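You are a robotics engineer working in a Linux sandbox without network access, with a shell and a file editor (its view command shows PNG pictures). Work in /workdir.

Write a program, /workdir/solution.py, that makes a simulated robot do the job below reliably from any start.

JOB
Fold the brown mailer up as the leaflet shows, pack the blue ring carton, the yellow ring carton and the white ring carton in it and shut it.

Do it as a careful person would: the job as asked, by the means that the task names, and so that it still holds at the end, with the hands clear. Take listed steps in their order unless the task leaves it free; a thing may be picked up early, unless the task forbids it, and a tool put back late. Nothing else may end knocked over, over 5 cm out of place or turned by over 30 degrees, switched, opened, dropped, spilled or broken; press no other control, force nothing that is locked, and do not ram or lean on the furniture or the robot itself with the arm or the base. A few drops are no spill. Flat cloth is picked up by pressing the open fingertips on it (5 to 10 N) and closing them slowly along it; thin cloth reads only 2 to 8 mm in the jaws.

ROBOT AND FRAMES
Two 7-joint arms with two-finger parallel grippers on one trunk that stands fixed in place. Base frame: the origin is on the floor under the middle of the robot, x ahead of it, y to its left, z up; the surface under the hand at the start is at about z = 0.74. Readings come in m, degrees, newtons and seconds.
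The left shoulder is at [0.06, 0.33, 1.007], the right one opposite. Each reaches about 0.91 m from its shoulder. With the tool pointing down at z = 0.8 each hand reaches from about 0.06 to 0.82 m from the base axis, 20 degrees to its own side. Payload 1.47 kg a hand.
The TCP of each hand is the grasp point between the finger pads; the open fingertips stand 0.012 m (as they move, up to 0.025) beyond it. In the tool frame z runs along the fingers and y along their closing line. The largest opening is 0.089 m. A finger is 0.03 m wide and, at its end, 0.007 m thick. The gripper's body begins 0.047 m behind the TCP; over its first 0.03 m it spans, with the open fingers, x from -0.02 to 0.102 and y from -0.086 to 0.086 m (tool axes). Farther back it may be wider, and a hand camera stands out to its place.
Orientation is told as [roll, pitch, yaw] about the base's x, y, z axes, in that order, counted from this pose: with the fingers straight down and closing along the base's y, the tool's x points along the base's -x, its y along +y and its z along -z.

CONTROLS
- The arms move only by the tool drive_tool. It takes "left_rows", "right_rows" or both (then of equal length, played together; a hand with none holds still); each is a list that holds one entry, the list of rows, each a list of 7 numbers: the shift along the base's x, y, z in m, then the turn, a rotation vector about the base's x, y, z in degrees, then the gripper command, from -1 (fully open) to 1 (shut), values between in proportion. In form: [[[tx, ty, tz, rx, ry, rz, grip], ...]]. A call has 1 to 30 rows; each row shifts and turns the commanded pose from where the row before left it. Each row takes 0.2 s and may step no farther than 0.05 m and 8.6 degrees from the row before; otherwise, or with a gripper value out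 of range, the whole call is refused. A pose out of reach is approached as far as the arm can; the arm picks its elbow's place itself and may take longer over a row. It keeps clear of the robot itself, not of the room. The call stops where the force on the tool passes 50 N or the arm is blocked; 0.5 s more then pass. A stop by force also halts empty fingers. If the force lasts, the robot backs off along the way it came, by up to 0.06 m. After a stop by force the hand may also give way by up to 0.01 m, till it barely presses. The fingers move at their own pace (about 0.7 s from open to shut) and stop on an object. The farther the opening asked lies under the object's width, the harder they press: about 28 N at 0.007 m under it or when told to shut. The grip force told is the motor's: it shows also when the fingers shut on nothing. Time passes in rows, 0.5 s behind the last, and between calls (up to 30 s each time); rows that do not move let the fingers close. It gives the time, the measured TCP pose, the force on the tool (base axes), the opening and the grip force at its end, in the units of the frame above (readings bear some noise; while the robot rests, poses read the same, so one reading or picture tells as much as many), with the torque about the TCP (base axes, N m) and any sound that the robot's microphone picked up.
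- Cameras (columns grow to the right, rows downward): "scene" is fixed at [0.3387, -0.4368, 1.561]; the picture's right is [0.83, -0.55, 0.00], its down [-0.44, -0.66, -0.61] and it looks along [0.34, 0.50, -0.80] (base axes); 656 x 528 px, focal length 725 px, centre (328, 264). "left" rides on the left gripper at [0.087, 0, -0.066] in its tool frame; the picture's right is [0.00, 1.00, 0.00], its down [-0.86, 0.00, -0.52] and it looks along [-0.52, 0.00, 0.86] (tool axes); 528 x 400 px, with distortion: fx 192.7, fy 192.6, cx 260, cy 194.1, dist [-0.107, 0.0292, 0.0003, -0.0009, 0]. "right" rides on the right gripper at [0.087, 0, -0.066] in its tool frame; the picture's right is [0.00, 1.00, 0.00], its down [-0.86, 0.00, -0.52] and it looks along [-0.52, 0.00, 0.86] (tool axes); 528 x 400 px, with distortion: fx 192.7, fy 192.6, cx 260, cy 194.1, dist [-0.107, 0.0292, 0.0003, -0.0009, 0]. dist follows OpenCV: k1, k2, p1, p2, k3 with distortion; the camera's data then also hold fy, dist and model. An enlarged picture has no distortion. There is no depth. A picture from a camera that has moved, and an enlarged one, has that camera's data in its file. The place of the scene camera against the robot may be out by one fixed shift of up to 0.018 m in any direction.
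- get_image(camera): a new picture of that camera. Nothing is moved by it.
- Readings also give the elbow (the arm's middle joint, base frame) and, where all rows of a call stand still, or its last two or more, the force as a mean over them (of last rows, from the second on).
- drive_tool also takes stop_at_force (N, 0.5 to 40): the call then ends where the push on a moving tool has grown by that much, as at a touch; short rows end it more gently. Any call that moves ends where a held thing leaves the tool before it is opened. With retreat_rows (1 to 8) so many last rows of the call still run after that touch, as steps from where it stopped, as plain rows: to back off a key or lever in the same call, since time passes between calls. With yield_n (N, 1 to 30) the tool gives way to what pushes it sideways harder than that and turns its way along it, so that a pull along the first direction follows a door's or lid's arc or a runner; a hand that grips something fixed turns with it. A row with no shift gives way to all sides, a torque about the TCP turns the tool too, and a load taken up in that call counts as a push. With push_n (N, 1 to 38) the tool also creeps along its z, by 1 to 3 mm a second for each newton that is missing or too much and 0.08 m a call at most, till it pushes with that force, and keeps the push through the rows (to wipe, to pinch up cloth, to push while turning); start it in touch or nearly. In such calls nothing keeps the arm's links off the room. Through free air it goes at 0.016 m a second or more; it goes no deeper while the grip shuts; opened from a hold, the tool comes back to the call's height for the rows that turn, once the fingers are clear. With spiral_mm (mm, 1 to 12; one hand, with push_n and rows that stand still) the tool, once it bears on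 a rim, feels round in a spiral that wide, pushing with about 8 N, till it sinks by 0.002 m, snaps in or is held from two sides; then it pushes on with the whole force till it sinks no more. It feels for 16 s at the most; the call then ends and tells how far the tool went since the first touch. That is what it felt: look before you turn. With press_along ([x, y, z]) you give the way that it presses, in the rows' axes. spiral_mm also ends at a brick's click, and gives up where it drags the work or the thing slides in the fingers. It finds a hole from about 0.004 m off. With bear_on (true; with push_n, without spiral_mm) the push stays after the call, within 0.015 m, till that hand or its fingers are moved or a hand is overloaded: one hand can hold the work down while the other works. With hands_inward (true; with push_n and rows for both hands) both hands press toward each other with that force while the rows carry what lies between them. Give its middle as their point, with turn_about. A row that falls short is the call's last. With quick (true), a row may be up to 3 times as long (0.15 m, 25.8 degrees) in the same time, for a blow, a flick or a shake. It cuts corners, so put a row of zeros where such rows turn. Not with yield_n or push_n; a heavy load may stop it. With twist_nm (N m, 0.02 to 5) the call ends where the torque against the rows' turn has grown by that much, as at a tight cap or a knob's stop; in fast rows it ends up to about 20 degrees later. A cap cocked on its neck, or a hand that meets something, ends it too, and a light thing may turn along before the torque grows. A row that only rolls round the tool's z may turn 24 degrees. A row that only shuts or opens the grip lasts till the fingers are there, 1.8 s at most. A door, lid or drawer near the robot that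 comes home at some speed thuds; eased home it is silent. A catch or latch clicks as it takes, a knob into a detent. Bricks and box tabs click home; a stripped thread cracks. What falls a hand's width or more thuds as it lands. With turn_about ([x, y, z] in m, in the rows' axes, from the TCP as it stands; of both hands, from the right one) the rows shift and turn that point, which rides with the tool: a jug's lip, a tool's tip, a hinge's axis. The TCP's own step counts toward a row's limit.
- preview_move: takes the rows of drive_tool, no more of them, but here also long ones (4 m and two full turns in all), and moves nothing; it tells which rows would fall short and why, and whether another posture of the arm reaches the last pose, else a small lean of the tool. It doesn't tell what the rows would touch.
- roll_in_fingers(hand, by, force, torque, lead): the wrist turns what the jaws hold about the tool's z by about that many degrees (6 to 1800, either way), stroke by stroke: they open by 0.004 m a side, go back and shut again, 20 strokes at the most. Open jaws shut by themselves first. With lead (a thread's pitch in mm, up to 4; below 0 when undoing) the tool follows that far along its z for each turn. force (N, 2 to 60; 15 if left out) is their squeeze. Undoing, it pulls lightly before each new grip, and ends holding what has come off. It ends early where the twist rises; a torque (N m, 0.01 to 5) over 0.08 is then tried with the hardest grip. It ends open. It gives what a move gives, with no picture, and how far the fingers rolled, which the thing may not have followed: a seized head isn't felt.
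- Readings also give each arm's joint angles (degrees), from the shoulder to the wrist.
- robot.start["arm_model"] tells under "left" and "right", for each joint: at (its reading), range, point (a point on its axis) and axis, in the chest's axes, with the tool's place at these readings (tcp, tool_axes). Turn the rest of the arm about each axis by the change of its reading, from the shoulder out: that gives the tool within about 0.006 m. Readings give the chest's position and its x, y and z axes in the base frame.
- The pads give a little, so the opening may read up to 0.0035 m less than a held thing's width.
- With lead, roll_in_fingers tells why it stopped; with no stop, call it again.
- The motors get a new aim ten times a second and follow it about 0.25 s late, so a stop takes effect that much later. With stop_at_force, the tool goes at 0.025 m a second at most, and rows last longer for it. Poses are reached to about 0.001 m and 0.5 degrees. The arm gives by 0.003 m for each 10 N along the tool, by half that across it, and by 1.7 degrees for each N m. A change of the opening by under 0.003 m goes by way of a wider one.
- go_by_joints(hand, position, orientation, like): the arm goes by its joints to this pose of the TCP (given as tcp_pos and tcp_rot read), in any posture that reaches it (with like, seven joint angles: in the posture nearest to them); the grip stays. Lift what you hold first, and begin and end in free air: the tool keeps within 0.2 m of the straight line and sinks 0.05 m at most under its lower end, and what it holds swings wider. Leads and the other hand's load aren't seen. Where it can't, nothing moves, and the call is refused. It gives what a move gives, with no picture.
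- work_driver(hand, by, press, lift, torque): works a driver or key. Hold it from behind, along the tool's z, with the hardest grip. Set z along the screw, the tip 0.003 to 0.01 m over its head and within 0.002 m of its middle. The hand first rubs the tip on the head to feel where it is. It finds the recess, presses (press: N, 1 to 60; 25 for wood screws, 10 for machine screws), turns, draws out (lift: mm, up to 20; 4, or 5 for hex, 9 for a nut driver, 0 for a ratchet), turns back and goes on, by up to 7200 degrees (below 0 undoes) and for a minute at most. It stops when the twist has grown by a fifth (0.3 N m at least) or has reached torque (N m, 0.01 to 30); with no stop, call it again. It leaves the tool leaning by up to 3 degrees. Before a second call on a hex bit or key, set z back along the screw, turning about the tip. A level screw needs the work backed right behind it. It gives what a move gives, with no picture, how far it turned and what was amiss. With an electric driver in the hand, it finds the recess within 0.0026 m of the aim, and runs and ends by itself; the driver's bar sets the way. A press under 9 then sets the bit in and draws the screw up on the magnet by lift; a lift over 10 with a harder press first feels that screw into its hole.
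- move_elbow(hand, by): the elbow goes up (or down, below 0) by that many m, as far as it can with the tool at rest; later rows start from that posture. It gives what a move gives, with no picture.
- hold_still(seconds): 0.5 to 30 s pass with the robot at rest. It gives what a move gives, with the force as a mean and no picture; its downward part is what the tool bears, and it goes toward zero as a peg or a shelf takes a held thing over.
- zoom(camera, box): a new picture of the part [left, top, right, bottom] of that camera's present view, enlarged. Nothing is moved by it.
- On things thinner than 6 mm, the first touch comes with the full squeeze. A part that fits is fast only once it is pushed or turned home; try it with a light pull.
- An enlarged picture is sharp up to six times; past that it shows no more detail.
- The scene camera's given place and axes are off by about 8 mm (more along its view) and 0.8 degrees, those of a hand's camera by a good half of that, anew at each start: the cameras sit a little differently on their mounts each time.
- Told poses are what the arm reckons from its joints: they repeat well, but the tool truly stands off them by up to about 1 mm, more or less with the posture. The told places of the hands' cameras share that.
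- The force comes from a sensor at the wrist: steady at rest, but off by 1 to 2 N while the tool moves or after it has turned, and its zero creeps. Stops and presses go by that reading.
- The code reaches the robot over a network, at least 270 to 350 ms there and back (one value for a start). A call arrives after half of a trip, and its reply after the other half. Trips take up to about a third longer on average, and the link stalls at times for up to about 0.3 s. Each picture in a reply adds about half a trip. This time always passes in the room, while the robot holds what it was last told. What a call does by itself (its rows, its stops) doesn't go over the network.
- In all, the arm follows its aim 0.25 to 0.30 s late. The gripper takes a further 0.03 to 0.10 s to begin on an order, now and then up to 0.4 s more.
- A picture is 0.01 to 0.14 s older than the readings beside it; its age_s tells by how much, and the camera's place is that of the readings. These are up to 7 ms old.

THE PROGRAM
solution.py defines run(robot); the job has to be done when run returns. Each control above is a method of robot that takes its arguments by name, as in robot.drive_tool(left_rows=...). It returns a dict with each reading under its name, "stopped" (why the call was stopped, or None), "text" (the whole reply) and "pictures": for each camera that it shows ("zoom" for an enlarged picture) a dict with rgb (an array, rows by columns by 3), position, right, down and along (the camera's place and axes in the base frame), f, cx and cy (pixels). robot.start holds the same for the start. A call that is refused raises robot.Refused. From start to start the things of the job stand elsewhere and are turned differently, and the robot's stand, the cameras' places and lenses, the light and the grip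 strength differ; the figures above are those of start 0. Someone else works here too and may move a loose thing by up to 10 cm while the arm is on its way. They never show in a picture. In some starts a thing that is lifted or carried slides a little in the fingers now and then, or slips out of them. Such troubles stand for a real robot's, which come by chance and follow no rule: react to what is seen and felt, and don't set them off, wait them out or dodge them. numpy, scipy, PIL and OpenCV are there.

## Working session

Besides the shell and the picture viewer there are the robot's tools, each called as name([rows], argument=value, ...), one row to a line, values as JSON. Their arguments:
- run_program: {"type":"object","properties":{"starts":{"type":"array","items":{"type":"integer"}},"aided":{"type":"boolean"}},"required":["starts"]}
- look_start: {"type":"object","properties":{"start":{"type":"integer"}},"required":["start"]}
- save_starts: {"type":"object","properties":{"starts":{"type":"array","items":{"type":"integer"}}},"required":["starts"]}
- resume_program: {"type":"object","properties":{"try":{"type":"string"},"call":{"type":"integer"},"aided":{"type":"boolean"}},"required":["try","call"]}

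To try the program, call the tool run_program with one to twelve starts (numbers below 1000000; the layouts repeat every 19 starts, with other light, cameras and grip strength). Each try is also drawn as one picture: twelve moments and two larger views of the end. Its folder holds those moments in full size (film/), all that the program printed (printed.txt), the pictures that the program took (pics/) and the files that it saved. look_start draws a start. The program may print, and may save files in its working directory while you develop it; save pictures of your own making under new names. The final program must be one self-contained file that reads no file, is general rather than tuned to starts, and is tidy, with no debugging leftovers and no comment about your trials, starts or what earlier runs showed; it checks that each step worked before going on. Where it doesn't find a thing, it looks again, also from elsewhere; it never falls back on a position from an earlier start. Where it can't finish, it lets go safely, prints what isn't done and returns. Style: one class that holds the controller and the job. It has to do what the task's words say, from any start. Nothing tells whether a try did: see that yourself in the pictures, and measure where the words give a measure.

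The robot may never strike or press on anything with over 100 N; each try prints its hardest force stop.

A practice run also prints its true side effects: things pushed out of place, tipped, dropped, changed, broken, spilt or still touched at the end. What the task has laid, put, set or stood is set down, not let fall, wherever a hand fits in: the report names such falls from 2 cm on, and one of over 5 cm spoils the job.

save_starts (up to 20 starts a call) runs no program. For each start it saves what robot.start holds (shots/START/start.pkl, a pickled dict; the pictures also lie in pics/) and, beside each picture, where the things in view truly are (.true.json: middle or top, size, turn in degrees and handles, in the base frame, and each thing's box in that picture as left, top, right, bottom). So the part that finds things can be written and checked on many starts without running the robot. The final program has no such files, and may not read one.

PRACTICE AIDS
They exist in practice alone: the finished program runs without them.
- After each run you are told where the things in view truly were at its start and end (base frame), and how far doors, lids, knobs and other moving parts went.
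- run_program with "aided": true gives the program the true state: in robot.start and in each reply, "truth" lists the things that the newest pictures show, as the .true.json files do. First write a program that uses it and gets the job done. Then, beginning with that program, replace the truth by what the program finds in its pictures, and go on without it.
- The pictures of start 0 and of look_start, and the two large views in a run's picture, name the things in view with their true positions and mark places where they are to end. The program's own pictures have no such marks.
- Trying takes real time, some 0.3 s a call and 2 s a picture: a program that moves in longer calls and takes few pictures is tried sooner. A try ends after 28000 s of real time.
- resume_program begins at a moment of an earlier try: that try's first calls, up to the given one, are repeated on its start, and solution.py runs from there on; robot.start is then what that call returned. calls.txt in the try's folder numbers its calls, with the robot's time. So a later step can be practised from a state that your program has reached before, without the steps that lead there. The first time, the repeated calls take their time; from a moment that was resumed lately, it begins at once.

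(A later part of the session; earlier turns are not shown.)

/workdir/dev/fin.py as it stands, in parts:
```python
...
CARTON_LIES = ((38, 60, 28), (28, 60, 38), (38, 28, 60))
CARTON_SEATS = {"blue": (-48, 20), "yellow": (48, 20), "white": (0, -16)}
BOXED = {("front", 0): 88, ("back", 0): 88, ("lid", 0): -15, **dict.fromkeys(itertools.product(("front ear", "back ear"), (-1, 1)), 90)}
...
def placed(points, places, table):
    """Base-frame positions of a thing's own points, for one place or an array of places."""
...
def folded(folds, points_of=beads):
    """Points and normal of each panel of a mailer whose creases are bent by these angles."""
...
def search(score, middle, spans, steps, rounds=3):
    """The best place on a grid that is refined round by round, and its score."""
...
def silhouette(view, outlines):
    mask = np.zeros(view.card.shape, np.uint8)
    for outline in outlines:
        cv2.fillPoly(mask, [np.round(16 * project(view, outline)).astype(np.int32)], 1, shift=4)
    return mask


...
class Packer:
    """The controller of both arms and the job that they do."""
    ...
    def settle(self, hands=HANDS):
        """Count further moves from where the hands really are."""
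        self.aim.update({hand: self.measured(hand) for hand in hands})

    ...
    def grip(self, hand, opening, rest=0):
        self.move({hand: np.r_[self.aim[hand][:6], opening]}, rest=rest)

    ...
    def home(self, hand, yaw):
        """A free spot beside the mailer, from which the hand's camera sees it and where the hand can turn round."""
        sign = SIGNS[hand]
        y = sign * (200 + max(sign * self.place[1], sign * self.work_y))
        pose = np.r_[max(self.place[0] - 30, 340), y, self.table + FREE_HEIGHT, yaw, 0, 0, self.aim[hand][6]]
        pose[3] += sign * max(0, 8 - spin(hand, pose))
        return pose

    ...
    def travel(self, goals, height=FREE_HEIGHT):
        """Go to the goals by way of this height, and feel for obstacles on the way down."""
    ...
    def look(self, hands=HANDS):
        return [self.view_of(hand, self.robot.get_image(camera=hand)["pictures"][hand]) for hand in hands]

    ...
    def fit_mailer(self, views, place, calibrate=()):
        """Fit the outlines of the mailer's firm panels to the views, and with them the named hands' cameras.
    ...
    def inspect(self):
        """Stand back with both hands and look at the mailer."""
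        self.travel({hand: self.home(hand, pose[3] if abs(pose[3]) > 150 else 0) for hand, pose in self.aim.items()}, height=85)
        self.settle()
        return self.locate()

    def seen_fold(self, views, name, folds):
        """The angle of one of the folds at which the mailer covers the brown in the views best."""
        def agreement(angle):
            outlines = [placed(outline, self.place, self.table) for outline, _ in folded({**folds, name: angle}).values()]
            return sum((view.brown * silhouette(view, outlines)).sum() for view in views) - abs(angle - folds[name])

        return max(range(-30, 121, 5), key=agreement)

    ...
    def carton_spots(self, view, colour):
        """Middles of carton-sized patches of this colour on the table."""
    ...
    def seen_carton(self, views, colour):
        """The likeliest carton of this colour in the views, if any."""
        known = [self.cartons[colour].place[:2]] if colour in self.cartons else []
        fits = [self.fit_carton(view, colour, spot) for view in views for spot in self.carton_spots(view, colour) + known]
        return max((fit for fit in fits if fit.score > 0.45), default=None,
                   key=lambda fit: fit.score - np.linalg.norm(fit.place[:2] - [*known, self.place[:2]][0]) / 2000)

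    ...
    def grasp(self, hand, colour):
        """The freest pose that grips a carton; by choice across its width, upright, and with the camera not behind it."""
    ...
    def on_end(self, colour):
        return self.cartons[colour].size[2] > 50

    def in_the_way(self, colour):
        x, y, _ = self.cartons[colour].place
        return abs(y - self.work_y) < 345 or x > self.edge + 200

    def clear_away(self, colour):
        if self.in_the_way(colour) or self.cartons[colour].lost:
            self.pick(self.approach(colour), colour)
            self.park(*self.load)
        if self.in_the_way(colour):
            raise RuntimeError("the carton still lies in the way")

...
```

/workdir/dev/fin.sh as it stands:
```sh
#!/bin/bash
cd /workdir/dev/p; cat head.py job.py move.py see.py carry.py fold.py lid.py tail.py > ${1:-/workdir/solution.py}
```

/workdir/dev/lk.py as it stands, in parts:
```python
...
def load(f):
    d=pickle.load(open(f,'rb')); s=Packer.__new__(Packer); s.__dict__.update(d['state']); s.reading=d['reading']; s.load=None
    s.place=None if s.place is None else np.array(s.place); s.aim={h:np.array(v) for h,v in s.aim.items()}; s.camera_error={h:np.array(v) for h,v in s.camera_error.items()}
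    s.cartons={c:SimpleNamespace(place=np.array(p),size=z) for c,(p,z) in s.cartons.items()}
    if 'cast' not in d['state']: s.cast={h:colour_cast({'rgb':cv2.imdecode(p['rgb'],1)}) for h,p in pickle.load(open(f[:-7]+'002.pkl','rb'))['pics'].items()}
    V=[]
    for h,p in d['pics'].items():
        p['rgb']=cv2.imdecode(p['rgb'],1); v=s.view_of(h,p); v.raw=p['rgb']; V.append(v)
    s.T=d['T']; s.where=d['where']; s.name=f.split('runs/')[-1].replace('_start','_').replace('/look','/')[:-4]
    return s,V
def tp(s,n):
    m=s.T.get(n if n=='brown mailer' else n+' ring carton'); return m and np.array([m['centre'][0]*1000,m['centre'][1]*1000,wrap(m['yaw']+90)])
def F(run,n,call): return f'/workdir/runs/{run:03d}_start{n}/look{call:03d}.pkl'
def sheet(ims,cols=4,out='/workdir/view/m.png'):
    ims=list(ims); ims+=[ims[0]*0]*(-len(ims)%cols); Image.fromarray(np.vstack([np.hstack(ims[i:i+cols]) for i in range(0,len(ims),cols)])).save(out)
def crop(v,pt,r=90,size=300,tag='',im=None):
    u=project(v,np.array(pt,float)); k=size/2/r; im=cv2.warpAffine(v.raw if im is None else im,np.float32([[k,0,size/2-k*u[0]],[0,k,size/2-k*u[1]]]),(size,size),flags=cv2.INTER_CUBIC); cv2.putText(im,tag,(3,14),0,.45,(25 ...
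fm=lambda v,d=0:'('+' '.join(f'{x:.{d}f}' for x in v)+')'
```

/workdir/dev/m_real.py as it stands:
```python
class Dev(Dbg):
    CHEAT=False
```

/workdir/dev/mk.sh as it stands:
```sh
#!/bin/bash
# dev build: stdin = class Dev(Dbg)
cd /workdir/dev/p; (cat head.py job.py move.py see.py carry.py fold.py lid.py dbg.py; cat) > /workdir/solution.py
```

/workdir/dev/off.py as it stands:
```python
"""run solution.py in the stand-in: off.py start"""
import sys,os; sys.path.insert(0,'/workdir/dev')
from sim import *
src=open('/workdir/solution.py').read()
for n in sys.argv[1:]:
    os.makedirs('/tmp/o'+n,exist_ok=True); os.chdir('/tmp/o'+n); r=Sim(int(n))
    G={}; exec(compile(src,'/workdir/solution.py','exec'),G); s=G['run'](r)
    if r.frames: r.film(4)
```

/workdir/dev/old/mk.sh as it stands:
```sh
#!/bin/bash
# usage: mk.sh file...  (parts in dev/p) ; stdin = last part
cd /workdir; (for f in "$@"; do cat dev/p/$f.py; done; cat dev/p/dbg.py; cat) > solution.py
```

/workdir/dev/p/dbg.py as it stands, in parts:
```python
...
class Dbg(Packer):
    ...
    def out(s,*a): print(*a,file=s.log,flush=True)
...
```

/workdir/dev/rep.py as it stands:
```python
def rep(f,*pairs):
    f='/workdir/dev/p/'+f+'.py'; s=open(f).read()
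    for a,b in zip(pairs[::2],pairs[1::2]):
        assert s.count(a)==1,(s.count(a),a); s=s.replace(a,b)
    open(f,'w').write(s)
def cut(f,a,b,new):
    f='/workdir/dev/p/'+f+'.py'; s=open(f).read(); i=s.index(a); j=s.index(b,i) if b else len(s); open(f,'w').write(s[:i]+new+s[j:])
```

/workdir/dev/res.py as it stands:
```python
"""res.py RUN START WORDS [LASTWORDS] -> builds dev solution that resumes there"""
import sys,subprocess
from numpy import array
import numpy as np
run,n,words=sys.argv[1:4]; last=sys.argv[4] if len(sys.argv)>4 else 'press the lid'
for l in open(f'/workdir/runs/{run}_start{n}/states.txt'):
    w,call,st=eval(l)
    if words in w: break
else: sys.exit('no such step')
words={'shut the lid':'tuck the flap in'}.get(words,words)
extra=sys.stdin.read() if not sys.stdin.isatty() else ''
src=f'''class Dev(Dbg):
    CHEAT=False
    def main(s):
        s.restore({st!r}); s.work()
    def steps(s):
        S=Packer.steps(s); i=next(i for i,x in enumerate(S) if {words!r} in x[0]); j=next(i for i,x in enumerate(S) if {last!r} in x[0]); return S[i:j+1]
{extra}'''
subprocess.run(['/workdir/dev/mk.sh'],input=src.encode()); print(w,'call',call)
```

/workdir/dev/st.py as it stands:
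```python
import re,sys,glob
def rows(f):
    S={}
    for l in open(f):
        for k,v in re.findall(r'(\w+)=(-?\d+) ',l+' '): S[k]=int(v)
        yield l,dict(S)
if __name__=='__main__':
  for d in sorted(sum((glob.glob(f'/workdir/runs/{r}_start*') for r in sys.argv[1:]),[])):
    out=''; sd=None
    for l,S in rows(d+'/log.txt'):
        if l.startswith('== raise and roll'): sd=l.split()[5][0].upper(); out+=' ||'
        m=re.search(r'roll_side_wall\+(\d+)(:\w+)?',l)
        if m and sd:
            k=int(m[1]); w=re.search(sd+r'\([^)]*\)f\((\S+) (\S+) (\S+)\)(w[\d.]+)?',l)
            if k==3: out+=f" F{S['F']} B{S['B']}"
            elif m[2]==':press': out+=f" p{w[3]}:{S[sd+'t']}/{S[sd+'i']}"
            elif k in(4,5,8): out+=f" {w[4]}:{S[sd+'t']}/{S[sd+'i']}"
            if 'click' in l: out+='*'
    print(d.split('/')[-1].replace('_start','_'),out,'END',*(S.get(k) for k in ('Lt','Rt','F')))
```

View /workdir/view/m.png

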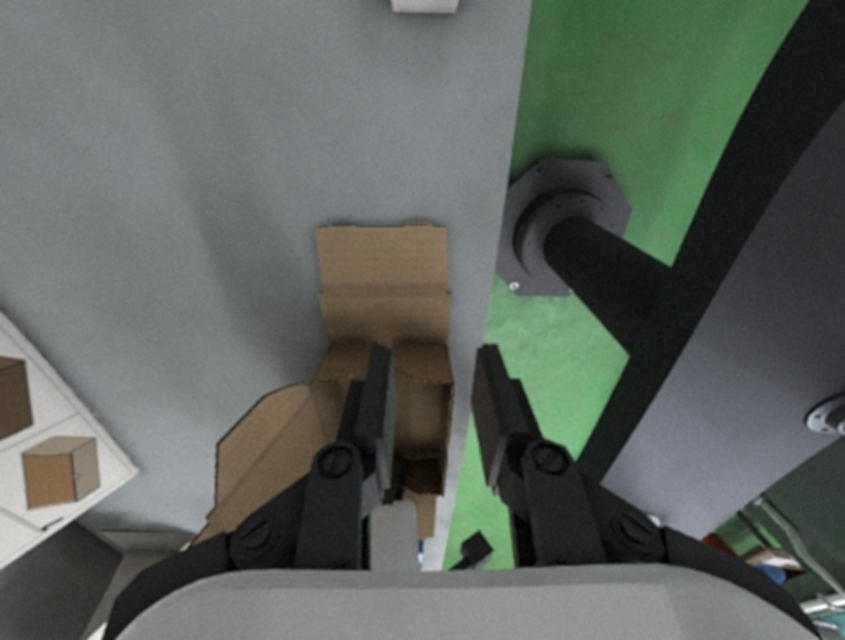

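```bash
cd /workdir/dev && cat > sq5.py <<'E'
import sys,glob,re,numpy as np
from st import rows
for d in sorted(sum((glob.glob(f'/workdir/runs/{r}_start*') for r in sys.argv[1:]),[])):
    o=None;M=None
    for l,S in rows(d+'/log.txt'):
        m=re.search(r'M\((\S+) (\S+) (\S+)\)(\S+)/(\d+)',l)
        if m: M=m[0]
        if 'square_walls' in l and ':let_go' in l: o=(S['F'],S['B'],S['lid'],S.get('Rw',0),M)
    print(d.split('start')[-1],*(o or ()),end=' | ')
E
python sq5.py 052 043 042 038; python - <<'E'
from lk import *
f=sorted(glob.glob('/workdir/runs/053_start112/look*.pkl'))[0]
s,V=load(f)
s.folds={**s.folds,**BOXED,('wing',1):8,('outer',-1):30}
pl,q=s.fit_mailer(V,s.place); print(pl,q)
for place in (s.place,pl,tp(s,'brown mailer')):
    def ag(a):
        o=[placed(x,place,s.table) for x,_ in folded({**s.folds,('back',0):a}).values()]
        return sum((v.brown*silhouette(v,o)).sum() for v in V)
    A=np.arange(74,98); sc=np.array([ag(a) for a in A]); print(A[sc.argmax()],np.round(sc-sc.max()).astype(int))
E
```

```text
40 88 88 -15 9 M(3 2 4)-0/0 | 44 86 89 -11 9 M(4 5 1)-0/0 | 45 92 82 -12 9 M(3 3 8)-1/0 | 47 89 89 -17 9 M(1 1 3)-0/0 | 48 88 86 -12 9 M(3 2 3)-0/0 | 49 89 87 -13 9 M(2 0 3)-0/1 | 51 89 89 -17 9 M(3 2 3)0/0 | 53 89 89 -14 9 M(3 2 4)-0/0 | 54 88 88 -15 9 M(1 2 2)-0/0 | 58 88 88 -16 9 M(5 3 3)-1/0 | 60 86 84 -13 9 M(-1 1 3)0/0 | 62 88 88 -13 9 M(2 3 3)-1/0 | 76 88 88 -16 9 M(3 0 4)-1/0 | 77 88 88 -15 9 M(2 2 2)-0/0 | 78 88 88 -13 9 M(4 2 3)0/0 | 79 89 89 -14 9 M(4 3 4)-0/0 | 80 89 89 -16 9 M(2 2 4)-0/0 | 81 87 89 -12 9 M(0 6 1)-0/0 | 82 88 88 -12 9 M(3 4 4)-1/0 | 83 88 88 -14 10 M(2 2 4)-1/0 | 84 87 87 -12 8 M(6 5 2)-0/0 | 85 88 87 -13 9 M(5 4 4)-0/0 | 86 88 88 -15 9 M(2 2 3)-1/0 | 87 87 90 -14 9 M(0 5 1)-0/0 | 101 86 85 -12 9 M(4 5 2)-1/0 | 103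 | 104 87 86 -13 9 M(3 2 2)-0/0 | 88 88 88 -14 9 M(4 3 3)-1/0 | 89 89 87 -13 9 M(3 4 3)0/0 | 90 88 89 -16 9 M(5 4 4)-1/0 | 91 89 88 -15 9 M(0 1 4)-0/0 | 92 89 89 -16 9 M(3 3 3)-1/0 | 93 88 88 -13 9 M(5 4 3)-0/0 | 94 89 89 -15 9 M(2 3 4)-1/0 | 105 91 89 -15 9 M(1 0 2)-1/0 | 106 | 107 89 89 -12 9 M(3 3 3)-0/0 | 108 88 88 -14 9 M(3 3 5)-1/0 | 109 91 90 -17 9 M(4 4 2)-1/0 | 110 87 87 -14 10 M(4 5 2)-1/0 | 111 91 90 -13 8 M(2 1 2)0/0 | 112 89 81 -13 9 M(2 0 4)-0/0 | 113 87 89 -13 9 M(1 3 1)0/0 | 114 90 89 -16 9 M(3 3 3)-0/0 | 115 88 83 -15 9 M(1 1 2)-1/0 | 122 88 88 -14 9 M(5 3 6)-1/0 | [ 4.78751668e+02 -3.14700564e-01  1.16622060e+00] 0.9454545454545454
85 [-2506 -2246 -2027 -1775 -1532 -1307 -1082  -862  -619  -406  -178     0
   -10  -149  -342  -494  -669  -875 -1050 -1242 -1444 -1576 -1744 -1900]
87 [-2869 -2609 -2372 -2105 -1871 -1634 -1401 -1172  -918  -681  -445  -220
    -1     0  -150  -309  -478  -664  -840 -1052 -1228 -1400 -1581 -1738]
86 [-2891 -2618 -2382 -2120 -1878 -1612 -1385 -1128  -865  -651  -411  -183
     0   -87  -234  -392  -593  -771  -984 -1155 -1353 -1528 -1684 -1844]
```

```bash
cd /workdir/dev && python - <<'E'
from rep import rep
rep('see','''    def seen_fold(self, views, name, folds):
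        """The angle of one of the folds at which the mailer covers the brown in the views best."""
        def agreement(angle):
            outlines = [placed(outline, self.place, self.table)''','''    def seen_fold(self, views, name, folds, place, step=5):
        """The angle of one of the folds at which a mailer at this place covers the brown in the views best."""
        def agreement(angle):
            outlines = [placed(outline, place, self.table)''','range(-30, 121, 5)','range(-30, 121, step)',
'self.seen_fold(views, name, self.folds)','self.seen_fold(views, name, self.folds, self.place)')
rep('fold','''        self.travel({holder: self.home(holder, self.aim[holder][3])})
        self.look([holder])
''','''        self.check_back_wall()
''','{**self.folds, **BOXED}) < 80','{**self.folds, **BOXED}, self.place) < 80',
'''    def square_walls(self):
''','''    def check_back_wall(self):
        """Look from the side whether the back wall has come upright; the wing on that side is a little bent from raising it."""
        self.travel({self.holder: self.home(self.holder, self.aim[self.holder][3])})
        views, folds = self.look([self.holder]), {**self.folds, **BOXED, ("wing", 1): 9}
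        if self.seen_fold(views, ("back", 0), folds, self.fit_mailer(views, self.place)[0], step=1) < 85:
            raise RuntimeError("the back wall did not come upright")

    def square_walls(self):
''')
rep('dbg','def seen_fold(s,views,name,folds):','def seen_fold(s,views,name,*A,**K):','Packer.seen_fold(s,views,name,folds)','Packer.seen_fold(s,views,name,*A,**K)')
E
cat > ct2.py <<'E'
from lk import *
import time
# close looks: lie classification
bad=0;n=0
for f in sorted(glob.glob('/workdir/runs/052_start*/look*.pkl')+glob.glob('/workdir/runs/043_start*/look*.pkl')):
    d=pickle.load(open(f,'rb'))
    if not ('approach' in d['where'] or 'set_down' in d['where']): continue
    s,V=load(f); h=V[0].hand
    c=min(CARTON_SEATS,key=lambda c:np.linalg.norm(s.cartons[c].place[:2]-s.aim[h][:2]))
    t=tp(s,c); r=s.seen_carton(V,c); z=s.T[c+' ring carton']['centre'][2]; n+=1
    if not r or r.size!=CARTON_LIES[0] or z>0.76: print(s.name,s.where,c,z,r and (fm(r.place),r.size,round(r.score,2)),fm(t),flush=True)
print(n)
E
time OMP_NUM_THREADS=1 python ct2.py
```

```text
0
real	0m2.485s
user	0m0.654s
sys	0m0.328s
```

```bash
cd /workdir/dev && sed -i "s/if not ('approach' in d\['where'\] or 'set_down' in d\['where'\])/if not 'find_carton' in d['where']/" ct2.py && time OMP_NUM_THREADS=1 python ct2.py
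```

```text
043_88/295 find_carton+1:lookouts yellow 0.757 ('(542 7 -87)', (38, 28, 60), np.float32(0.54)) (555 5 3)
052_109/313 find_carton+1:lookouts yellow 0.77 ('(508 168 -32)', (38, 28, 60), np.float32(0.6)) (510 167 148)
052_109/317 find_carton+1:lookouts yellow 0.77 ('(515 181 57)', (38, 60, 28), np.float32(0.61)) (510 167 148)
052_109/331 find_carton+1:lookouts yellow 0.77 ('(506 168 -33)', (38, 28, 60), np.float32(0.62)) (508 169 147)
052_109/345 find_carton+1:lookouts yellow 0.77 ('(516 183 58)', (38, 60, 28), np.float32(0.61)) (506 170 145)
261
real	2m0.926s
user	1m58.362s
sys	0m0.743s
```

```bash
cd /workdir/dev && cat > ct3.py <<'E'
from lk import *
import fin
ims=[]
L=fin.CARTON_LIES
for f in [F(43,88,295),F(52,109,313),F(52,109,317),F(52,109,331),F(52,109,345),F(52,109,298)]:
    s,V=load(f); c='yellow'; t=tp(s,c); out=[]
    for size in L:
        fin.CARTON_LIES=(size,); r=s.seen_carton(V,c); out.append(r and (fm(r.place),round(float(r.score),2)))
    fin.CARTON_LIES=L
    print(s.name,fm(t),out,[fm(x) for x in s.carton_spots(V[0],c)])
    ims.append(crop(V[0],(*t[:2],770),tag=s.name))
sheet(ims,3)
E
OMP_NUM_THREADS=1 python ct3.py
```

```text
043_88/295 (555 5 3) [('(558 6 1)', 0.52), ('(552 11 3)', 0.56), ('(542 7 -87)', 0.7)] ['(557 6)']
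052_109/313 (510 167 148) [('(528 179 55)', 0.52), ('(516 176 52)', 0.49), ('(508 168 -32)', 0.76)] ['(527 181)']
052_109/317 (510 167 148) [('(515 181 57)', 0.61), ('(513 173 57)', 0.48), ('(508 167 -32)', 0.74)] ['(521 191)']
052_109/331 (508 169 147) [('(515 183 53)', 0.6), ('(513 174 54)', 0.49), ('(506 168 -33)', 0.78)] ['(522 192)']
052_109/345 (506 170 145) [('(516 183 58)', 0.61), ('(508 178 58)', 0.49), ('(505 170 -35)', 0.76)] ['(521 192)']
052_109/298 (509 244 -174) [('(509 244 5)', 0.91), ('(500 246 6)', 0.47), ('(498 238 -86)', 0.63)] ['(509 245)']
```

View /workdir/view/m.png

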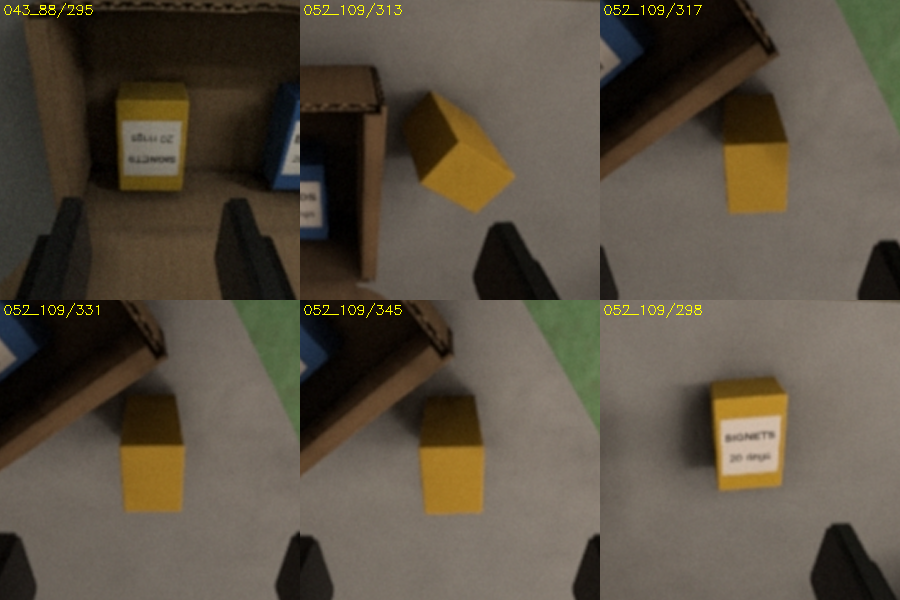

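```bash
cd /workdir/dev && python - <<'E'
from rep import rep
rep('see','''score=score - 0.08 * CARTON_LIES.index(size), lost=False)''','score=score - doubt * (size != likeliest))',
'''        sides = 0.2 if colour == "white" else 1
''','''        sides = 0.2 if colour == "white" else 1
        likeliest = self.cartons[colour].size if colour in self.cartons.keys() - self.unsure else CARTON_LIES[0]
        doubt = 0.07 if colour in self.unsure else 0.3
''')
rep('job','''            self.cartons[colour].place, self.cartons[colour].lost = self.aim[hand][[0, 1, 3]], True
''','''            self.cartons[colour].place = self.aim[hand][[0, 1, 3]]
            self.unsure.add(colour)
''','''        self.balked = []
''','''        self.unsure = set()
        self.balked = []
''')
rep('carry','or self.cartons[colour].lost:','or colour in self.unsure:',
'''            self.grip(hand, grasp[6])
''','''            self.unsure.add(colour)
            self.grip(hand, grasp[6])
''',
'''        self.load = None
        self.cartons[colour].place[:2] = spot
''','''        self.load = None
        self.cartons[colour].place[:2] = spot
        if not self.on_end(colour):
            self.unsure.discard(colour)
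''')
rep('dbg','size=z,lost=False) for c','size=z) for c','size=CARTON_LIES[0],lost=False)','size=CARTON_LIES[0])','side=s.side)','side=s.side,unsure=s.unsure)')
E
sed -i 's/s.load=None$/s.load=None; s.unsure=d["state"].get("unsure",set())/' lk.py
cat > ct4.py <<'E'
from lk import *
import random
random.seed(1)
n=0; seen=0
fs=sorted(glob.glob('/workdir/runs/052_start*/look*.pkl')+glob.glob('/workdir/runs/043_start*/look*.pkl')); random.shuffle(fs)
fs=sorted(glob.glob('/workdir/runs/052_start106/look*.pkl'))[-6:]+fs
for f in fs:
    d=pickle.load(open(f,'rb'))
    if 'locate' not in d['where'] or not d['state']['folds'] or min(a[2] for a in d['state']['aim'].values())<880 or d['state']['folds'].get(('top',1)): continue
    s,V=load(f); n+=1
    for c in CARTON_SEATS:
        t=tp(s,c); r=s.seen_carton(V,c)
        if r:
            seen+=1; s.cartons[c]=r; e=np.linalg.norm((r.place-t)[:2])
            if e>15 or s.in_the_way(c): print(s.name,c,fm(r.place),round(r.score,2),fm(t),s.in_the_way(c),flush=True)
    if n>=70: break
print(n,seen)
E
time OMP_NUM_THREADS=1 python ct4.py
```

```text
052_106/165 yellow (450 266 -88) 0.77 (450 265 90) True
052_106/184 yellow (450 267 -89) 0.77 (450 265 90) True
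052_106/200 yellow (450 268 91) 0.92 (451 266 90) True
052_106/214 yellow (451 268 -89) 0.94 (451 266 90) True
052_106/228 yellow (452 268 -90) 0.92 (452 267 90) True
052_106/242 yellow (453 268 90) 0.91 (453 267 89) True
043_93/136 white (458 -316 -88) 0.8 (459 -315 93) True
052_107/136 yellow (500 501 -56) 0.53 (499 524 90) False
052_107/136 white (502 -320 -88) 0.53 (500 -337 -90) False
043_91/135 white (489 267 2) 0.53 (500 -368 90) True
052_106/228 yellow (452 268 -90) 0.92 (452 267 90) True
043_90/203 white (603 354 83) 0.45 (499 -364 -90) True
052_105/135 white (473 349 1) 0.49 (498 -292 90) True
043_93/113 white (458 -316 -88) 0.71 (459 -315 93) True
052_106/200 yellow (450 268 91) 0.92 (451 266 90) True
052_106/214 yellow (451 268 -89) 0.94 (451 266 90) True
052_106/165 yellow (450 266 -88) 0.77 (450 265 90) True
052_106/242 yellow (453 268 90) 0.91 (453 267 89) True
052_107/155 white (503 -314 -88) 0.49 (500 -337 -90) False
70 150
real	2m33.591s
user	2m32.803s
sys	0m0.459s
```

```bash
cd /workdir/dev && python - <<'E'
from rep import rep
rep('job','''                if again and self.cartons:
                    self.inspect()
''','''                if again and self.cartons:
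                    self.take_stock()
''','''    def give_up_load(self):
''','''    def take_stock(self):
        """Find the mailer anew and, while its walls are being folded, clear away any carton that has come into their way."""
        views = self.inspect()
        for colour in CARTON_SEATS if self.folds and ("top", 1) not in self.folds else ():
            carton = self.seen_carton(views, colour)
            if carton and carton.score > 0.65:
                self.cartons[colour] = carton
                self.clear_away(colour)

    def give_up_load(self):
''')
rep('head','TRIES = 5','TRIES = 6')
E
python res.py 052 109 "pack the yellow" "pack the yellow" <<'E'
    def work(s):
        s.settle(); s.cartons['yellow'].place=np.array([520,115,0.]); s.unsure={'yellow'}; Packer.work(s)
E
```

```text
pack the yellow carton call 278
```

resume_program(try="052_start109", call=310, aided=true)

```text
start 109: the program ran to its end; ended at 740 s after 33 calls; force stops 0; side effects: none; picture: runs/054_start109/film.png
truly, at the start (base frame, m): brown mailer middle [0.603, 0.129, 0.741], turned -154.0 degrees; blue ring carton middle [0.753, 0.283, 0.754], turned 115.0 degrees; brown mailer inside top [0.605, 0.126, 0.743], turned -154.0 degrees; yellow ring carton middle [0.562, 0.309, 0.754], turned 115.0 degrees; white ring carton middle [0.598, -0.275, 0.754], turned -160.0 degrees; brown mailer right back ear middle [0.533, 0.003, 0.741], turned to 0.0 degrees (shut 90.0, open 0.0); brown mailer right inner wall middle [0.437, 0.049, 0.741], turned to -0.0 degrees (shut 90.0, open 0.0); brown mailer right wall top middle [0.464, 0.062, 0.741], turned to -0.0 degrees (shut 90.0, open 0.0); brown mailer right lid wing middle [0.582, -0.069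, 0.741], turned to 0.0 degrees (shut 90.0, open 0.0); brown mailer right outer wall middle [0.492, 0.076, 0.741], turned to -0.0 degrees (shut 90.0, open 0.0); brown mailer right front ear middle [0.46, 0.154, 0.741], turned to -0.0 degrees (shut 90.0, open 0.0); brown mailer back wall middle [0.64, 0.053, 0.741], turned to -0.0 degrees (shut 90.0, open 0.0); brown mailer lid middle [0.676, -0.022, 0.741], turned to -0.0 degrees (shut 90.0, open 0.0); brown mailer front wall middle [0.566, 0.206, 0.741], turned to 0.0 degrees (shut 90.0, open 0.0); brown mailer tuck flap middle [0.711, -0.094, 0.741], turned to -0.0 degrees (shut 90.0, open 0.0); brown mailer left lid wing middle [0.771, 0.022, 0.741], turned to 0.0 degrees (shut 90.0, open 0.0)
truly, at the end (base frame, m): brown mailer middle [0.533, 0.029, 0.741], turned -89.0 degrees; blue ring carton middle [0.552, 0.077, 0.757], turned 90.0 degrees; brown mailer inside top [0.537, 0.029, 0.743], turned -89.0 degrees; yellow ring carton middle [0.553, -0.017, 0.762], turned -179.0 degrees; white ring carton middle [0.498, -0.364, 0.754], turned -180.0 degrees; brown mailer left lid wing middle [0.609, 0.135, 0.851], turned to 0.0 degrees (shut 90.0, open 0.0); brown mailer left wall top middle [0.531, 0.122, 0.797], turned to 89.6 degrees (shut 90.0, open 0.0); brown mailer right lid wing middle [0.609, -0.074, 0.852], turned to 8.6 degrees (shut 90.0, open 0.0); brown mailer right wall top middle [0.534, -0.063, 0.797], turned to 89.9 degrees (shut 90.0, open 0.0); brown mailer left outer wall middle [0.531, 0.125, 0.769], turned to 89.5 degrees (shut 90.0, open 0.0); brown mailer left inner wall middle [0.531, 0.118, 0.77], turned to 89.6 degrees (shut 90.0, open 0.0); brown mailer right outer wall middle [0.534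, -0.067, 0.769], turned to 89.5 degrees (shut 90.0, open 0.0); brown mailer left back ear middle [0.565, 0.122, 0.769], turned to 89.5 degrees (shut 90.0, open 0.0); brown mailer right inner wall middle [0.534, -0.06, 0.77], turned to 89.4 degrees (shut 90.0, open 0.0); brown mailer right back ear middle [0.567, -0.063, 0.769], turned to 89.5 degrees (shut 90.0, open 0.0); brown mailer lid middle [0.61, 0.03, 0.85], turned to -15.2 degrees (shut 90.0, open 0.0)
truly, parts that move: brown mailer right back ear turns from 90 (shut) to 0 (open) degrees: 0 at the start, -24.3 to 154.6 on the way, 89.5 at the end; brown mailer right inner wall turns from 90 (shut) to 0 (open) degrees: -0 at the start, -0 to 109.2 on the way, 89.4 at the end; brown mailer right wall top turns from 90 (shut) to 0 (open) degrees: -0 at the start, -0 to 94.7 on the way, 89.9 at the end; brown mailer right lid wing turns from 90 (shut) to 0 (open) degrees: 0 at the start, 0 to 15.2 on the way, 8.6 at the end; brown mailer right outer wall turns from 90 (shut) to 0 (open) degrees: -0 at the start, -0 to 90.4 on the way, 89.5 at the end; brown mailer right front ear turns from 90 (shut) to 0 (open) degrees: -0 at the start, -3.1 to 164.4 on the way, 89.5 at the end; brown mailer back wall turns from 90 (shut) to 0 (open) degrees: -0 at the start, -0.1 to 145.8 on the way, 87.2 at the end; brown mailer lid turns from 90 (shut) to 0 (open) degrees: -0 at the start, -36.5 to 7.3 on the way, -15.2 at the end
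The mailer is packed and shut.
```

```bash
cut -c1-200 /workdir/runs/054_start109/log.txt | head -70
```

```text
== pack the yellow carton 0
1 approach+4:travel t666 L(-85 -23 154)f(0 0 0) M(1 1 1)0/0 F=89 lid=-15 Lfe=90 Lbe=90 Lo=90 Lt=90 Li=90 Rfe=90 Ro=90 Rt=90 Ri=89 Rw=9 b(552 77 757 180 0) y(510 167 770 148 90) w(498 -364 754 -90 0) 
2 approach+4:travel t670 L(-85 -24 102)f(0 0 0) B=87 
  carton yellow (509 168 -32) (38, 28, 60) 0.73 err(-1.1 1.0 0.3)
4 approach+8:travel t673 L(-200 -28 155)f(0 0 0) Rbe=90 
5 approach+4:travel t675 L(-139 -21 155)f(0 0 0) 
6 approach+4:travel t678 L(-139 -21 102)f(0 0 0) 
  carton yellow (508 167 -32) (38, 28, 60) 0.75 err(-1.8 -0.0 -0.5)
8 pick+2:travel t681 L(-137 -23 102)f(0 0 0)w54.0 
9 pick+3 t686 L(-137 -22 13)f(0 0 0)w54.0 
10 pick+7:grip t688 L(-137 -22 12)f(0 0 0)w28.0 
11 park+9 t693 L(-358 -31 87)f(0 1 -1)w28.0 y(498 400 840 180 90) 
12 park+10:set_down t698 L(-357 -30 22)f(0 0 0)w28.0 y(499 400 775 180 90)  <in row 21 (left hand): the force on the tool changed by as much as was asked; the >
13 park+10:set_down t699 L(-358 -30 22)f(0 0 0)w35.1 y(499 426 759 0 90) 
14 park+10:set_down t700 L(-358 -31 112)f(0 0 0)w35.1 
  carton yellow (498 425 -90) (28, 60, 38) 0.73 err(-1.2 -0.9 -90.0)
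16 park+11:travel t704 L(-199 -29 155)f(0 -1 0)w35.1 
17 approach+4:travel t706 L(-385 -31 155)f(0 -1 0) 
18 approach+4:travel t710 L(-385 -31 102)f(0 0 0) 
  carton yellow (498 425 -90) (28, 60, 38) 0.81 err(-1.2 -0.9 -90.0)
20 pick+2:travel t712 L(-385 -31 102)f(0 0 0)w54.0 
21 pick+3 t717 L(-384 -31 12)f(0 0 0)w54.0 
22 pick+7:grip t719 L(-385 -31 12)f(0 0 0)w28.0 y(498 427 759 79 90) 
23 lay_in+12 t725 L(47 8 86)f(0 0 -2)w28.0 y(553 -18 834 -16 90) 
  fit (531.4 29.9 0.7) q1.00 err(-1.6 0.9 -0.3)
26 lay_in+16:travel t728 L(47 8 86)f(0 0 -1)w28.0 M(1 2 1)0/0 y(553 -17 834 -10 90) 
27 lay_in+17:set_down t733 L(47 8 14)f(0 0 0)w28.0 y(553 -17 762 2 90)  <in row 23 (left hand): the force on the tool changed by as much as was asked; the >
28 lay_in+17:set_down t734 L(48 7 14)f(0 0 0)w35.1 y(553 -17 762 -89 90) 
29 lay_in+17:set_down t736 L(47 8 103)f(0 0 0)w35.1 
  carton yellow (556 -18 1) (28, 60, 38) 0.70 err(2.6 -0.7 89.8)
31 pack+10:inspect t739 L(-200 -29 154)f(0 0 0)w35.1 R(211 -33 155)f(0 0 0)w29.5 
  fit (532.0 29.4 0.6) q1.00 err(-1.0 0.4 -0.4)
33 END t739 L(-201 -30 154)f(0 0 0)w35.1 R(211 -33 155)f(0 0 0)w29.5 M(0 1 1)0/0 
FOLDS {'F': 89, 'B': 87, 'lid': -15, 'tuck': 0, 'Lfe': 90, 'Lbe': 90, 'Lo': 90, 'Lt': 90, 'Li': 90, 'Lw': 0, 'Rfe': 90, 'Rbe': 90, 'Ro': 90, 'Rt': 90, 'Ri': 89, 'Rw': 9}
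```

```bash
cd /workdir/dev && python - <<'E'
from rep import rep
rep('carry','self.aim[hand][1], -200, 200)','self.aim[hand][1], -165, 165)','abs(lane) < 200','abs(lane) < 165')
E
cat two.sh; ./two.sh 1 5 2>&1 | tail -12 | cut -c1-250; ./mk.sh < m_real.py; python -c "import ast;ast.parse(open('/workdir/solution.py').read())"
```

```text
#!/bin/bash
# stand-in on pairs of starts
cd /workdir/dev; export OMP_NUM_THREADS=1 OPENBLAS_NUM_THREADS=1
for n in "$@"; do rm -f /tmp/o$n/log.txt /tmp/o$n/states.txt; done
echo "$@" | tr ' ' '\n' | xargs -P2 -I{} sh -c 'python off.py {} >/tmp/a{} 2>&1'
for n in "$@"; do echo "--- $n"; tail -1 /tmp/a$n | cut -c1-150; grep -E 'REACH|TROUBLE|EXC|NEAR|keep_handy\+8' /tmp/o$n/log.txt | cut -c1-190 | head -${H:-8}; done
Not done: pack the yellow carton
TROUBLE the mailer has moved
12 park+9 t36 L(-348 63 86)f(25 7 0)w37.8 M(0 0 1)-0/0 y(499 359 825 91 0)  !HANDGAP-wrist/body=-13 HANDGAP-wrist/pouter=-10 leftwrist/rightpknuck=4 NEAR-flask/yellow=-12 NEAR-flask/leftpknu
13 park+10:set_down t37 L(-348 63 86)f(1 0 0)w37.8  !NEAR-flask/leftpknuck=-13 flask/leftpknuck=0 NEAR-flask/leftpplate=-12 NEAR-flask/leftprib=-19 NEAR-flask/leftplink=-19 flask/leftplink=0
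14 <lambda>+0:let_go t38 L(-349 63 86)f(1 0 -1)w37.8 R(106 115 260)f(0 0 0)w30.2  !NEAR-flask/leftpknuck=-14 flask/leftpknuck=0 NEAR-flask/leftpplate=-13 NEAR-flask/leftprib=-20 NEAR-flask/l
15 <lambda>+0:let_go t39 L(-349 63 87)f(1 0 0)w57.7 R(106 115 260)f(0 0 0)w30.0 y(501 356 768 96 33)  !NEAR-flask/leftbody=-22 flask/leftbody=0 NEAR-flask/leftpknuck=-14 flask/leftpknuck=0 N
16 <lambda>+0:let_go t40 L(-349 63 87)f(1 0 0)w57.7 R(106 115 260)f(0 0 0)w30.0  !NEAR-flask/leftbody=-22 flask/leftbody=0 NEAR-flask/leftpknuck=-13 flask/leftpknuck=0 NEAR-flask/leftpplate=
17 take_stock+2:inspect t42 L(-191 -66 155)f(0 0 0)w57.8  !NEAR-flask/leftbody=-22 flask/leftbody=0 NEAR-flask/leftpknuck=-13 flask/leftpknuck=0 NEAR-flask/leftpplate=-12 NEAR-flask/leftprib
19 take_stock+2:inspect t47 L(-190 -66 155)f(0 0 0)w57.8 R(224 22 155)f(0 0 0)w30.0  !NEAR-flask/yellow=-14
--- 5
The mailer is packed and shut.
TROUBLE the mailer has moved
```

```bash
cd /workdir/dev && tail -3 ../solution.py; time ./two.sh 1 5 2>&1 | tail -12 | cut -c1-250
```

```text
    return s
class Dev(Dbg):
    CHEAT=False
--- 1
The mailer is packed and shut.
10 pick+3 t28 L(-299 102 12)f(0 0 0)w63.9  !NEAR-flask/leftpouter=-22 flask/leftpouter=0
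97 keep_handy+8 t235 L(-55 -58 24)f(0 0 0)w2.9 M(0 0 2)0/0 
--- 5
The mailer is packed and shut.
real	2m20.360s
user	4m25.774s
sys	0m0.247s
```

run_program(starts=[134,125,128,131,133,135,136,137,138,139,140,142], aided=true)

```text
start 134: the program ran to its end; ended at 1140 s after 517 calls; force stops 0; side effects: none; picture: runs/055_start134/film.png
truly, at the start (base frame, m): brown mailer middle [0.365, 0.043, 0.741], turned -102.0 degrees; blue ring carton middle [0.539, 0.316, 0.754], turned 100.0 degrees; brown mailer inside top [0.369, 0.042, 0.743], turned -102.0 degrees; yellow ring carton middle [0.363, 0.286, 0.754], turned -63.0 degrees; white ring carton middle [0.405, -0.338, 0.754], turned -94.0 degrees; brown mailer right back ear middle [0.424, -0.089, 0.741], turned to 0.0 degrees (shut 90.0, open 0.0); brown mailer right lid wing middle [0.51, -0.094, 0.741], turned to 0.0 degrees (shut 90.0, open 0.0); brown mailer right inner wall middle [0.328, -0.138, 0.741], turned to 0.0 degrees (shut 90.0, open 0.0); brown mailer right wall top middle [0.334, -0.109, 0.741], turned to 0.0 degrees (shut 90.0, open 0.0); brown mailer right outer wall middle [0.34, -0.078, 0.741], turned to -0.0 degrees (shut 90.0, open 0.0); brown mailer back wall middle [0.449, 0.026, 0.741], turned to -0.0 degrees (shut 90.0, open 0.0); brown mailer lid middle [0.53, 0.009, 0.741], turned to -0.0 degrees (shut 90.0, open 0.0); brown mailer right front ear middle [0.26, -0.056, 0.741], turned to -0.0 degrees (shut 90.0, open 0.0); brown mailer left inner wall middle [0.402, 0.224, 0.741], turned to 0.0 degrees (shut 90.0, open 0.0); steel flask middle [0.465, 0.455, 0.807], turned -90.0 degrees; brown mailer left wall top middle [0.396, 0.194, 0.741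], turned to 0.0 degrees (shut 90.0, open 0.0)
truly, at the end (base frame, m): brown mailer right wall top middle [0.466, -0.103, 0.797], turned to 89.4 degrees (shut 90.0, open 0.0); brown mailer left wall top middle [0.472, 0.082, 0.797], turned to 88.3 degrees (shut 90.0, open 0.0); brown mailer right outer wall middle [0.466, -0.106, 0.769], turned to 89.5 degrees (shut 90.0, open 0.0); brown mailer right lid wing middle [0.466, -0.095, 0.774], turned to 88.9 degrees (shut 90.0, open 0.0); brown mailer right inner wall middle [0.466, -0.099, 0.77], turned to 89.9 degrees (shut 90.0, open 0.0); brown mailer left outer wall middle [0.472, 0.086, 0.769], turned to 89.5 degrees (shut 90.0, open 0.0); brown mailer left lid wing middle [0.472, 0.074, 0.774], turned to 89.6 degrees (shut 90.0, open 0.0); brown mailer left inner wall middle [0.472, 0.079, 0.77], turned to 90.9 degrees (shut 90.0, open 0.0); brown mailer lid middle [0.469, -0.01, 0.794], turned to 91.0 degrees (shut 90.0, open 0.0); brown mailer front wall middle [0.411, -0.008, 0.769], turned to 89.0 degrees (shut 90.0, open 0.0); brown mailer tuck flap middle [0.414, -0.008, 0.768], turned to 88.6 degrees (shut 90.0, open 0.0); brown mailer back wall middle [0.526, -0.012, 0.769], turned to 91.4 degrees (shut 90.0, open 0.0); steel flask middle [0.465, 0.455, 0.807], turned -90.0 degrees; leaflet middle [0.798, -0.059, 0.873], turned -87.0 degrees
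truly, parts that move: brown mailer right back ear turns from 90 (shut) to 0 (open) degrees: 0 at the start, -34.4 to 159.2 on the way, 89.5 at the end; brown mailer right lid wing turns from 90 (shut) to 0 (open) degrees: 0 at the start, 0 to 172 on the way, 88.9 at the end; brown mailer right inner wall turns from 90 (shut) to 0 (open) degrees: 0 at the start, 0 to 107.9 on the way, 89.9 at the end; brown mailer right wall top turns from 90 (shut) to 0 (open) degrees: 0 at the start, 0 to 94.9 on the way, 89.4 at the end; brown mailer right outer wall turns from 90 (shut) to 0 (open) degrees: -0 at the start, -0 to 90.4 on the way, 89.5 at the end; brown mailer back wall turns from 90 (shut) to 0 (open) degrees: -0 at the start, -0.4 to 149.1 on the way, 91.4 at the end; brown mailer lid turns from 90 (shut) to 0 (open) degrees: -0 at the start, -41.4 to 91 on the way, 91 at the end; brown mailer right front ear turns from 90 (shut) to 0 (open) degrees: -0 at the start, -3.7 to 158 on the way, 89.5 at the end
Could not clear the blue carton out of the way: stopped in row 12 (left hand): the held thing left the tool; the commanded pose is now the measured one
Could not raise and roll the left side wall: the front wall sprang back
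Could not pack the yellow carton: stopped in row 7 (left hand): the held thing left the tool; the commanded pose is now the measured one
The mailer is packed and shut.

start 125: the program ran to its end; ended at 916 s after 424 calls; force stops 0; side effects: none; picture: runs/055_start125/film.png
truly, at the start (base frame, m): brown mailer middle [0.569, -0.108, 0.741], turned -40.0 degrees; blue ring carton middle [0.622, 0.238, 0.754], turned 20.0 degrees; brown mailer inside top [0.572, -0.105, 0.743], turned -40.0 degrees; yellow ring carton middle [0.756, 0.249, 0.754], turned 20.0 degrees; white ring carton middle [0.739, -0.365, 0.754], turned 35.0 degrees; brown mailer left front ear middle [0.425, -0.098, 0.741], turned to -0.0 degrees (shut 90.0, open 0.0); brown mailer front wall middle [0.515, -0.174, 0.741], turned to 0.0 degrees (shut 90.0, open 0.0); brown mailer left inner wall middle [0.427, 0.01, 0.741], turned to 0.0 degrees (shut 90.0, open 0.0); brown mailer left back ear middle [0.532, 0.031, 0.741], turned to 0.0 degrees (shut 90.0, open 0.0); brown mailer left wall top middle [0.451, -0.01, 0.741], turned to 0.0 degrees (shut 90.0, open 0.0); brown mailer left lid wing middle [0.597, 0.089, 0.741], turned to 0.0 degrees (shut 90.0, open 0.0); brown mailer left outer wall middle [0.474, -0.029, 0.741], turned to -0.0 degrees (shut 90.0, open 0.0); brown mailer right front ear middle [0.607, -0.248, 0.741], turned to -0.0 degrees (shut 90.0, open 0.0); brown mailer right outer wall middle [0.665, -0.187, 0.741], turned to -0.0 degrees (shut 90.0, open 0.0); brown mailer back wall middle [0.624, -0.043, 0.741], turned to -0.0 degrees (shut 90.0, open 0.0); brown mailer right wall top middle [0.688, -0.207, 0.741], turned to 0.0 degrees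 (shut 90.0, open 0.0)
truly, at the end (base frame, m): brown mailer right wall top middle [0.49, -0.083, 0.797], turned to 88.1 degrees (shut 90.0, open 0.0); brown mailer left wall top middle [0.49, 0.102, 0.797], turned to 89.1 degrees (shut 90.0, open 0.0); brown mailer right outer wall middle [0.49, -0.086, 0.769], turned to 89.5 degrees (shut 90.0, open 0.0); brown mailer left outer wall middle [0.49, 0.106, 0.769], turned to 89.5 degrees (shut 90.0, open 0.0); brown mailer right lid wing middle [0.49, -0.075, 0.774], turned to 88.9 degrees (shut 90.0, open 0.0); brown mailer right inner wall middle [0.49, -0.079, 0.77], turned to 91.1 degrees (shut 90.0, open 0.0); brown mailer left lid wing middle [0.49, 0.094, 0.774], turned to 89.0 degrees (shut 90.0, open 0.0); brown mailer left inner wall middle [0.49, 0.098, 0.77], turned to 90.2 degrees (shut 90.0, open 0.0); brown mailer lid middle [0.491, 0.01, 0.794], turned to 91.0 degrees (shut 90.0, open 0.0); brown mailer front wall middle [0.432, 0.01, 0.769], turned to 89.0 degrees (shut 90.0, open 0.0); brown mailer tuck flap middle [0.435, 0.01, 0.768], turned to 88.6 degrees (shut 90.0, open 0.0); brown mailer back wall middle [0.547, 0.01, 0.769], turned to 91.4 degrees (shut 90.0, open 0.0); steel flask middle [0.615, 0.455, 0.807], turned -90.0 degrees
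truly, parts that move: brown mailer left front ear turns from 90 (shut) to 0 (open) degrees: -0 at the start, -4.8 to 166.1 on the way, 89.5 at the end; brown mailer front wall turns from 90 (shut) to 0 (open) degrees: 0 at the start, -3.3 to 137.4 on the way, 89 at the end; brown mailer left inner wall turns from 90 (shut) to 0 (open) degrees: 0 at the start, 0 to 107.4 on the way, 90.2 at the end; brown mailer left back ear turns from 90 (shut) to 0 (open) degrees: 0 at the start, -10.7 to 152.8 on the way, 89.5 at the end; brown mailer left wall top turns from 90 (shut) to 0 (open) degrees: 0 at the start, 0 to 92.8 on the way, 89.1 at the end; brown mailer left lid wing turns from 90 (shut) to 0 (open) degrees: 0 at the start, 0 to 169.9 on the way, 89 at the end; brown mailer left outer wall turns from 90 (shut) to 0 (open) degrees: -0 at the start, -0 to 90.5 on the way, 89.5 at the end; brown mailer right front ear turns from 90 (shut) to 0 (open) degrees: -0 at the start, -4.7 to 164.1 on the way, 89.5 at the end
The mailer is packed and shut.

start 128: the program ran to its end; ended at 963 s after 419 calls; force stops 0; side effects: none; picture: runs/055_start128/film.png
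truly, at the start (base frame, m): brown mailer middle [0.603, 0.13, 0.741], turned -154.0 degrees; blue ring carton middle [0.753, 0.283, 0.754], turned 115.0 degrees; brown mailer inside top [0.605, 0.126, 0.743], turned -154.0 degrees; yellow ring carton middle [0.562, 0.31, 0.754], turned 115.0 degrees; white ring carton middle [0.598, -0.275, 0.754], turned -160.0 degrees; brown mailer right lid wing middle [0.582, -0.069, 0.741], turned to 0.0 degrees (shut 90.0, open 0.0); brown mailer right back ear middle [0.533, 0.003, 0.741], turned to 0.0 degrees (shut 90.0, open 0.0); brown mailer right inner wall middle [0.437, 0.049, 0.741], turned to -0.0 degrees (shut 90.0, open 0.0); brown mailer right wall top middle [0.464, 0.062, 0.741], turned to -0.0 degrees (shut 90.0, open 0.0); brown mailer right outer wall middle [0.492, 0.076, 0.741], turned to -0.0 degrees (shut 90.0, open 0.0); brown mailer lid middle [0.676, -0.022, 0.741], turned to -0.0 degrees (shut 90.0, open 0.0); brown mailer tuck flap middle [0.711, -0.094, 0.741], turned to -0.0 degrees (shut 90.0, open 0.0); brown mailer back wall middle [0.64, 0.053, 0.741], turned to -0.0 degrees (shut 90.0, open 0.0); brown mailer right front ear middle [0.46, 0.154, 0.741], turned to -0.0 degrees (shut 90.0, open 0.0); pink wax ring middle [0.55, 0.935, 0.765], turned 0.0 degrees; sprue base middle [0.665, 0.69, 0.793], turned -90.0 degrees
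truly, at the end (base frame, m): brown mailer inside top [0.526, 0.02, 0.743], turned -89.0 degrees; brown mailer left wall top middle [0.52, 0.112, 0.797], turned to 88.2 degrees (shut 90.0, open 0.0); brown mailer right wall top middle [0.524, -0.073, 0.797], turned to 89.5 degrees (shut 90.0, open 0.0); brown mailer left outer wall middle [0.52, 0.116, 0.769], turned to 89.5 degrees (shut 90.0, open 0.0); brown mailer left lid wing middle [0.52, 0.105, 0.774], turned to 88.9 degrees (shut 90.0, open 0.0); brown mailer left inner wall middle [0.52, 0.109, 0.77], turned to 91.0 degrees (shut 90.0, open 0.0); brown mailer right outer wall middle [0.524, -0.076, 0.769], turned to 89.5 degrees (shut 90.0, open 0.0); brown mailer right lid wing middle [0.524, -0.065, 0.774], turned to 88.9 degrees (shut 90.0, open 0.0); brown mailer right inner wall middle [0.524, -0.069, 0.77], turned to 89.7 degrees (shut 90.0, open 0.0); brown mailer lid middle [0.522, 0.02, 0.794], turned to 91.0 degrees (shut 90.0, open 0.0); brown mailer front wall middle [0.464, 0.018, 0.769], turned to 89.0 degrees (shut 90.0, open 0.0); brown mailer tuck flap middle [0.467, 0.019, 0.768], turned to 88.6 degrees (shut 90.0, open 0.0); brown mailer back wall middle [0.579, 0.021, 0.769], turned to 91.4 degrees (shut 90.0, open 0.0); steel flask middle [0.665, 0.505, 0.807], turned -90.0 degrees
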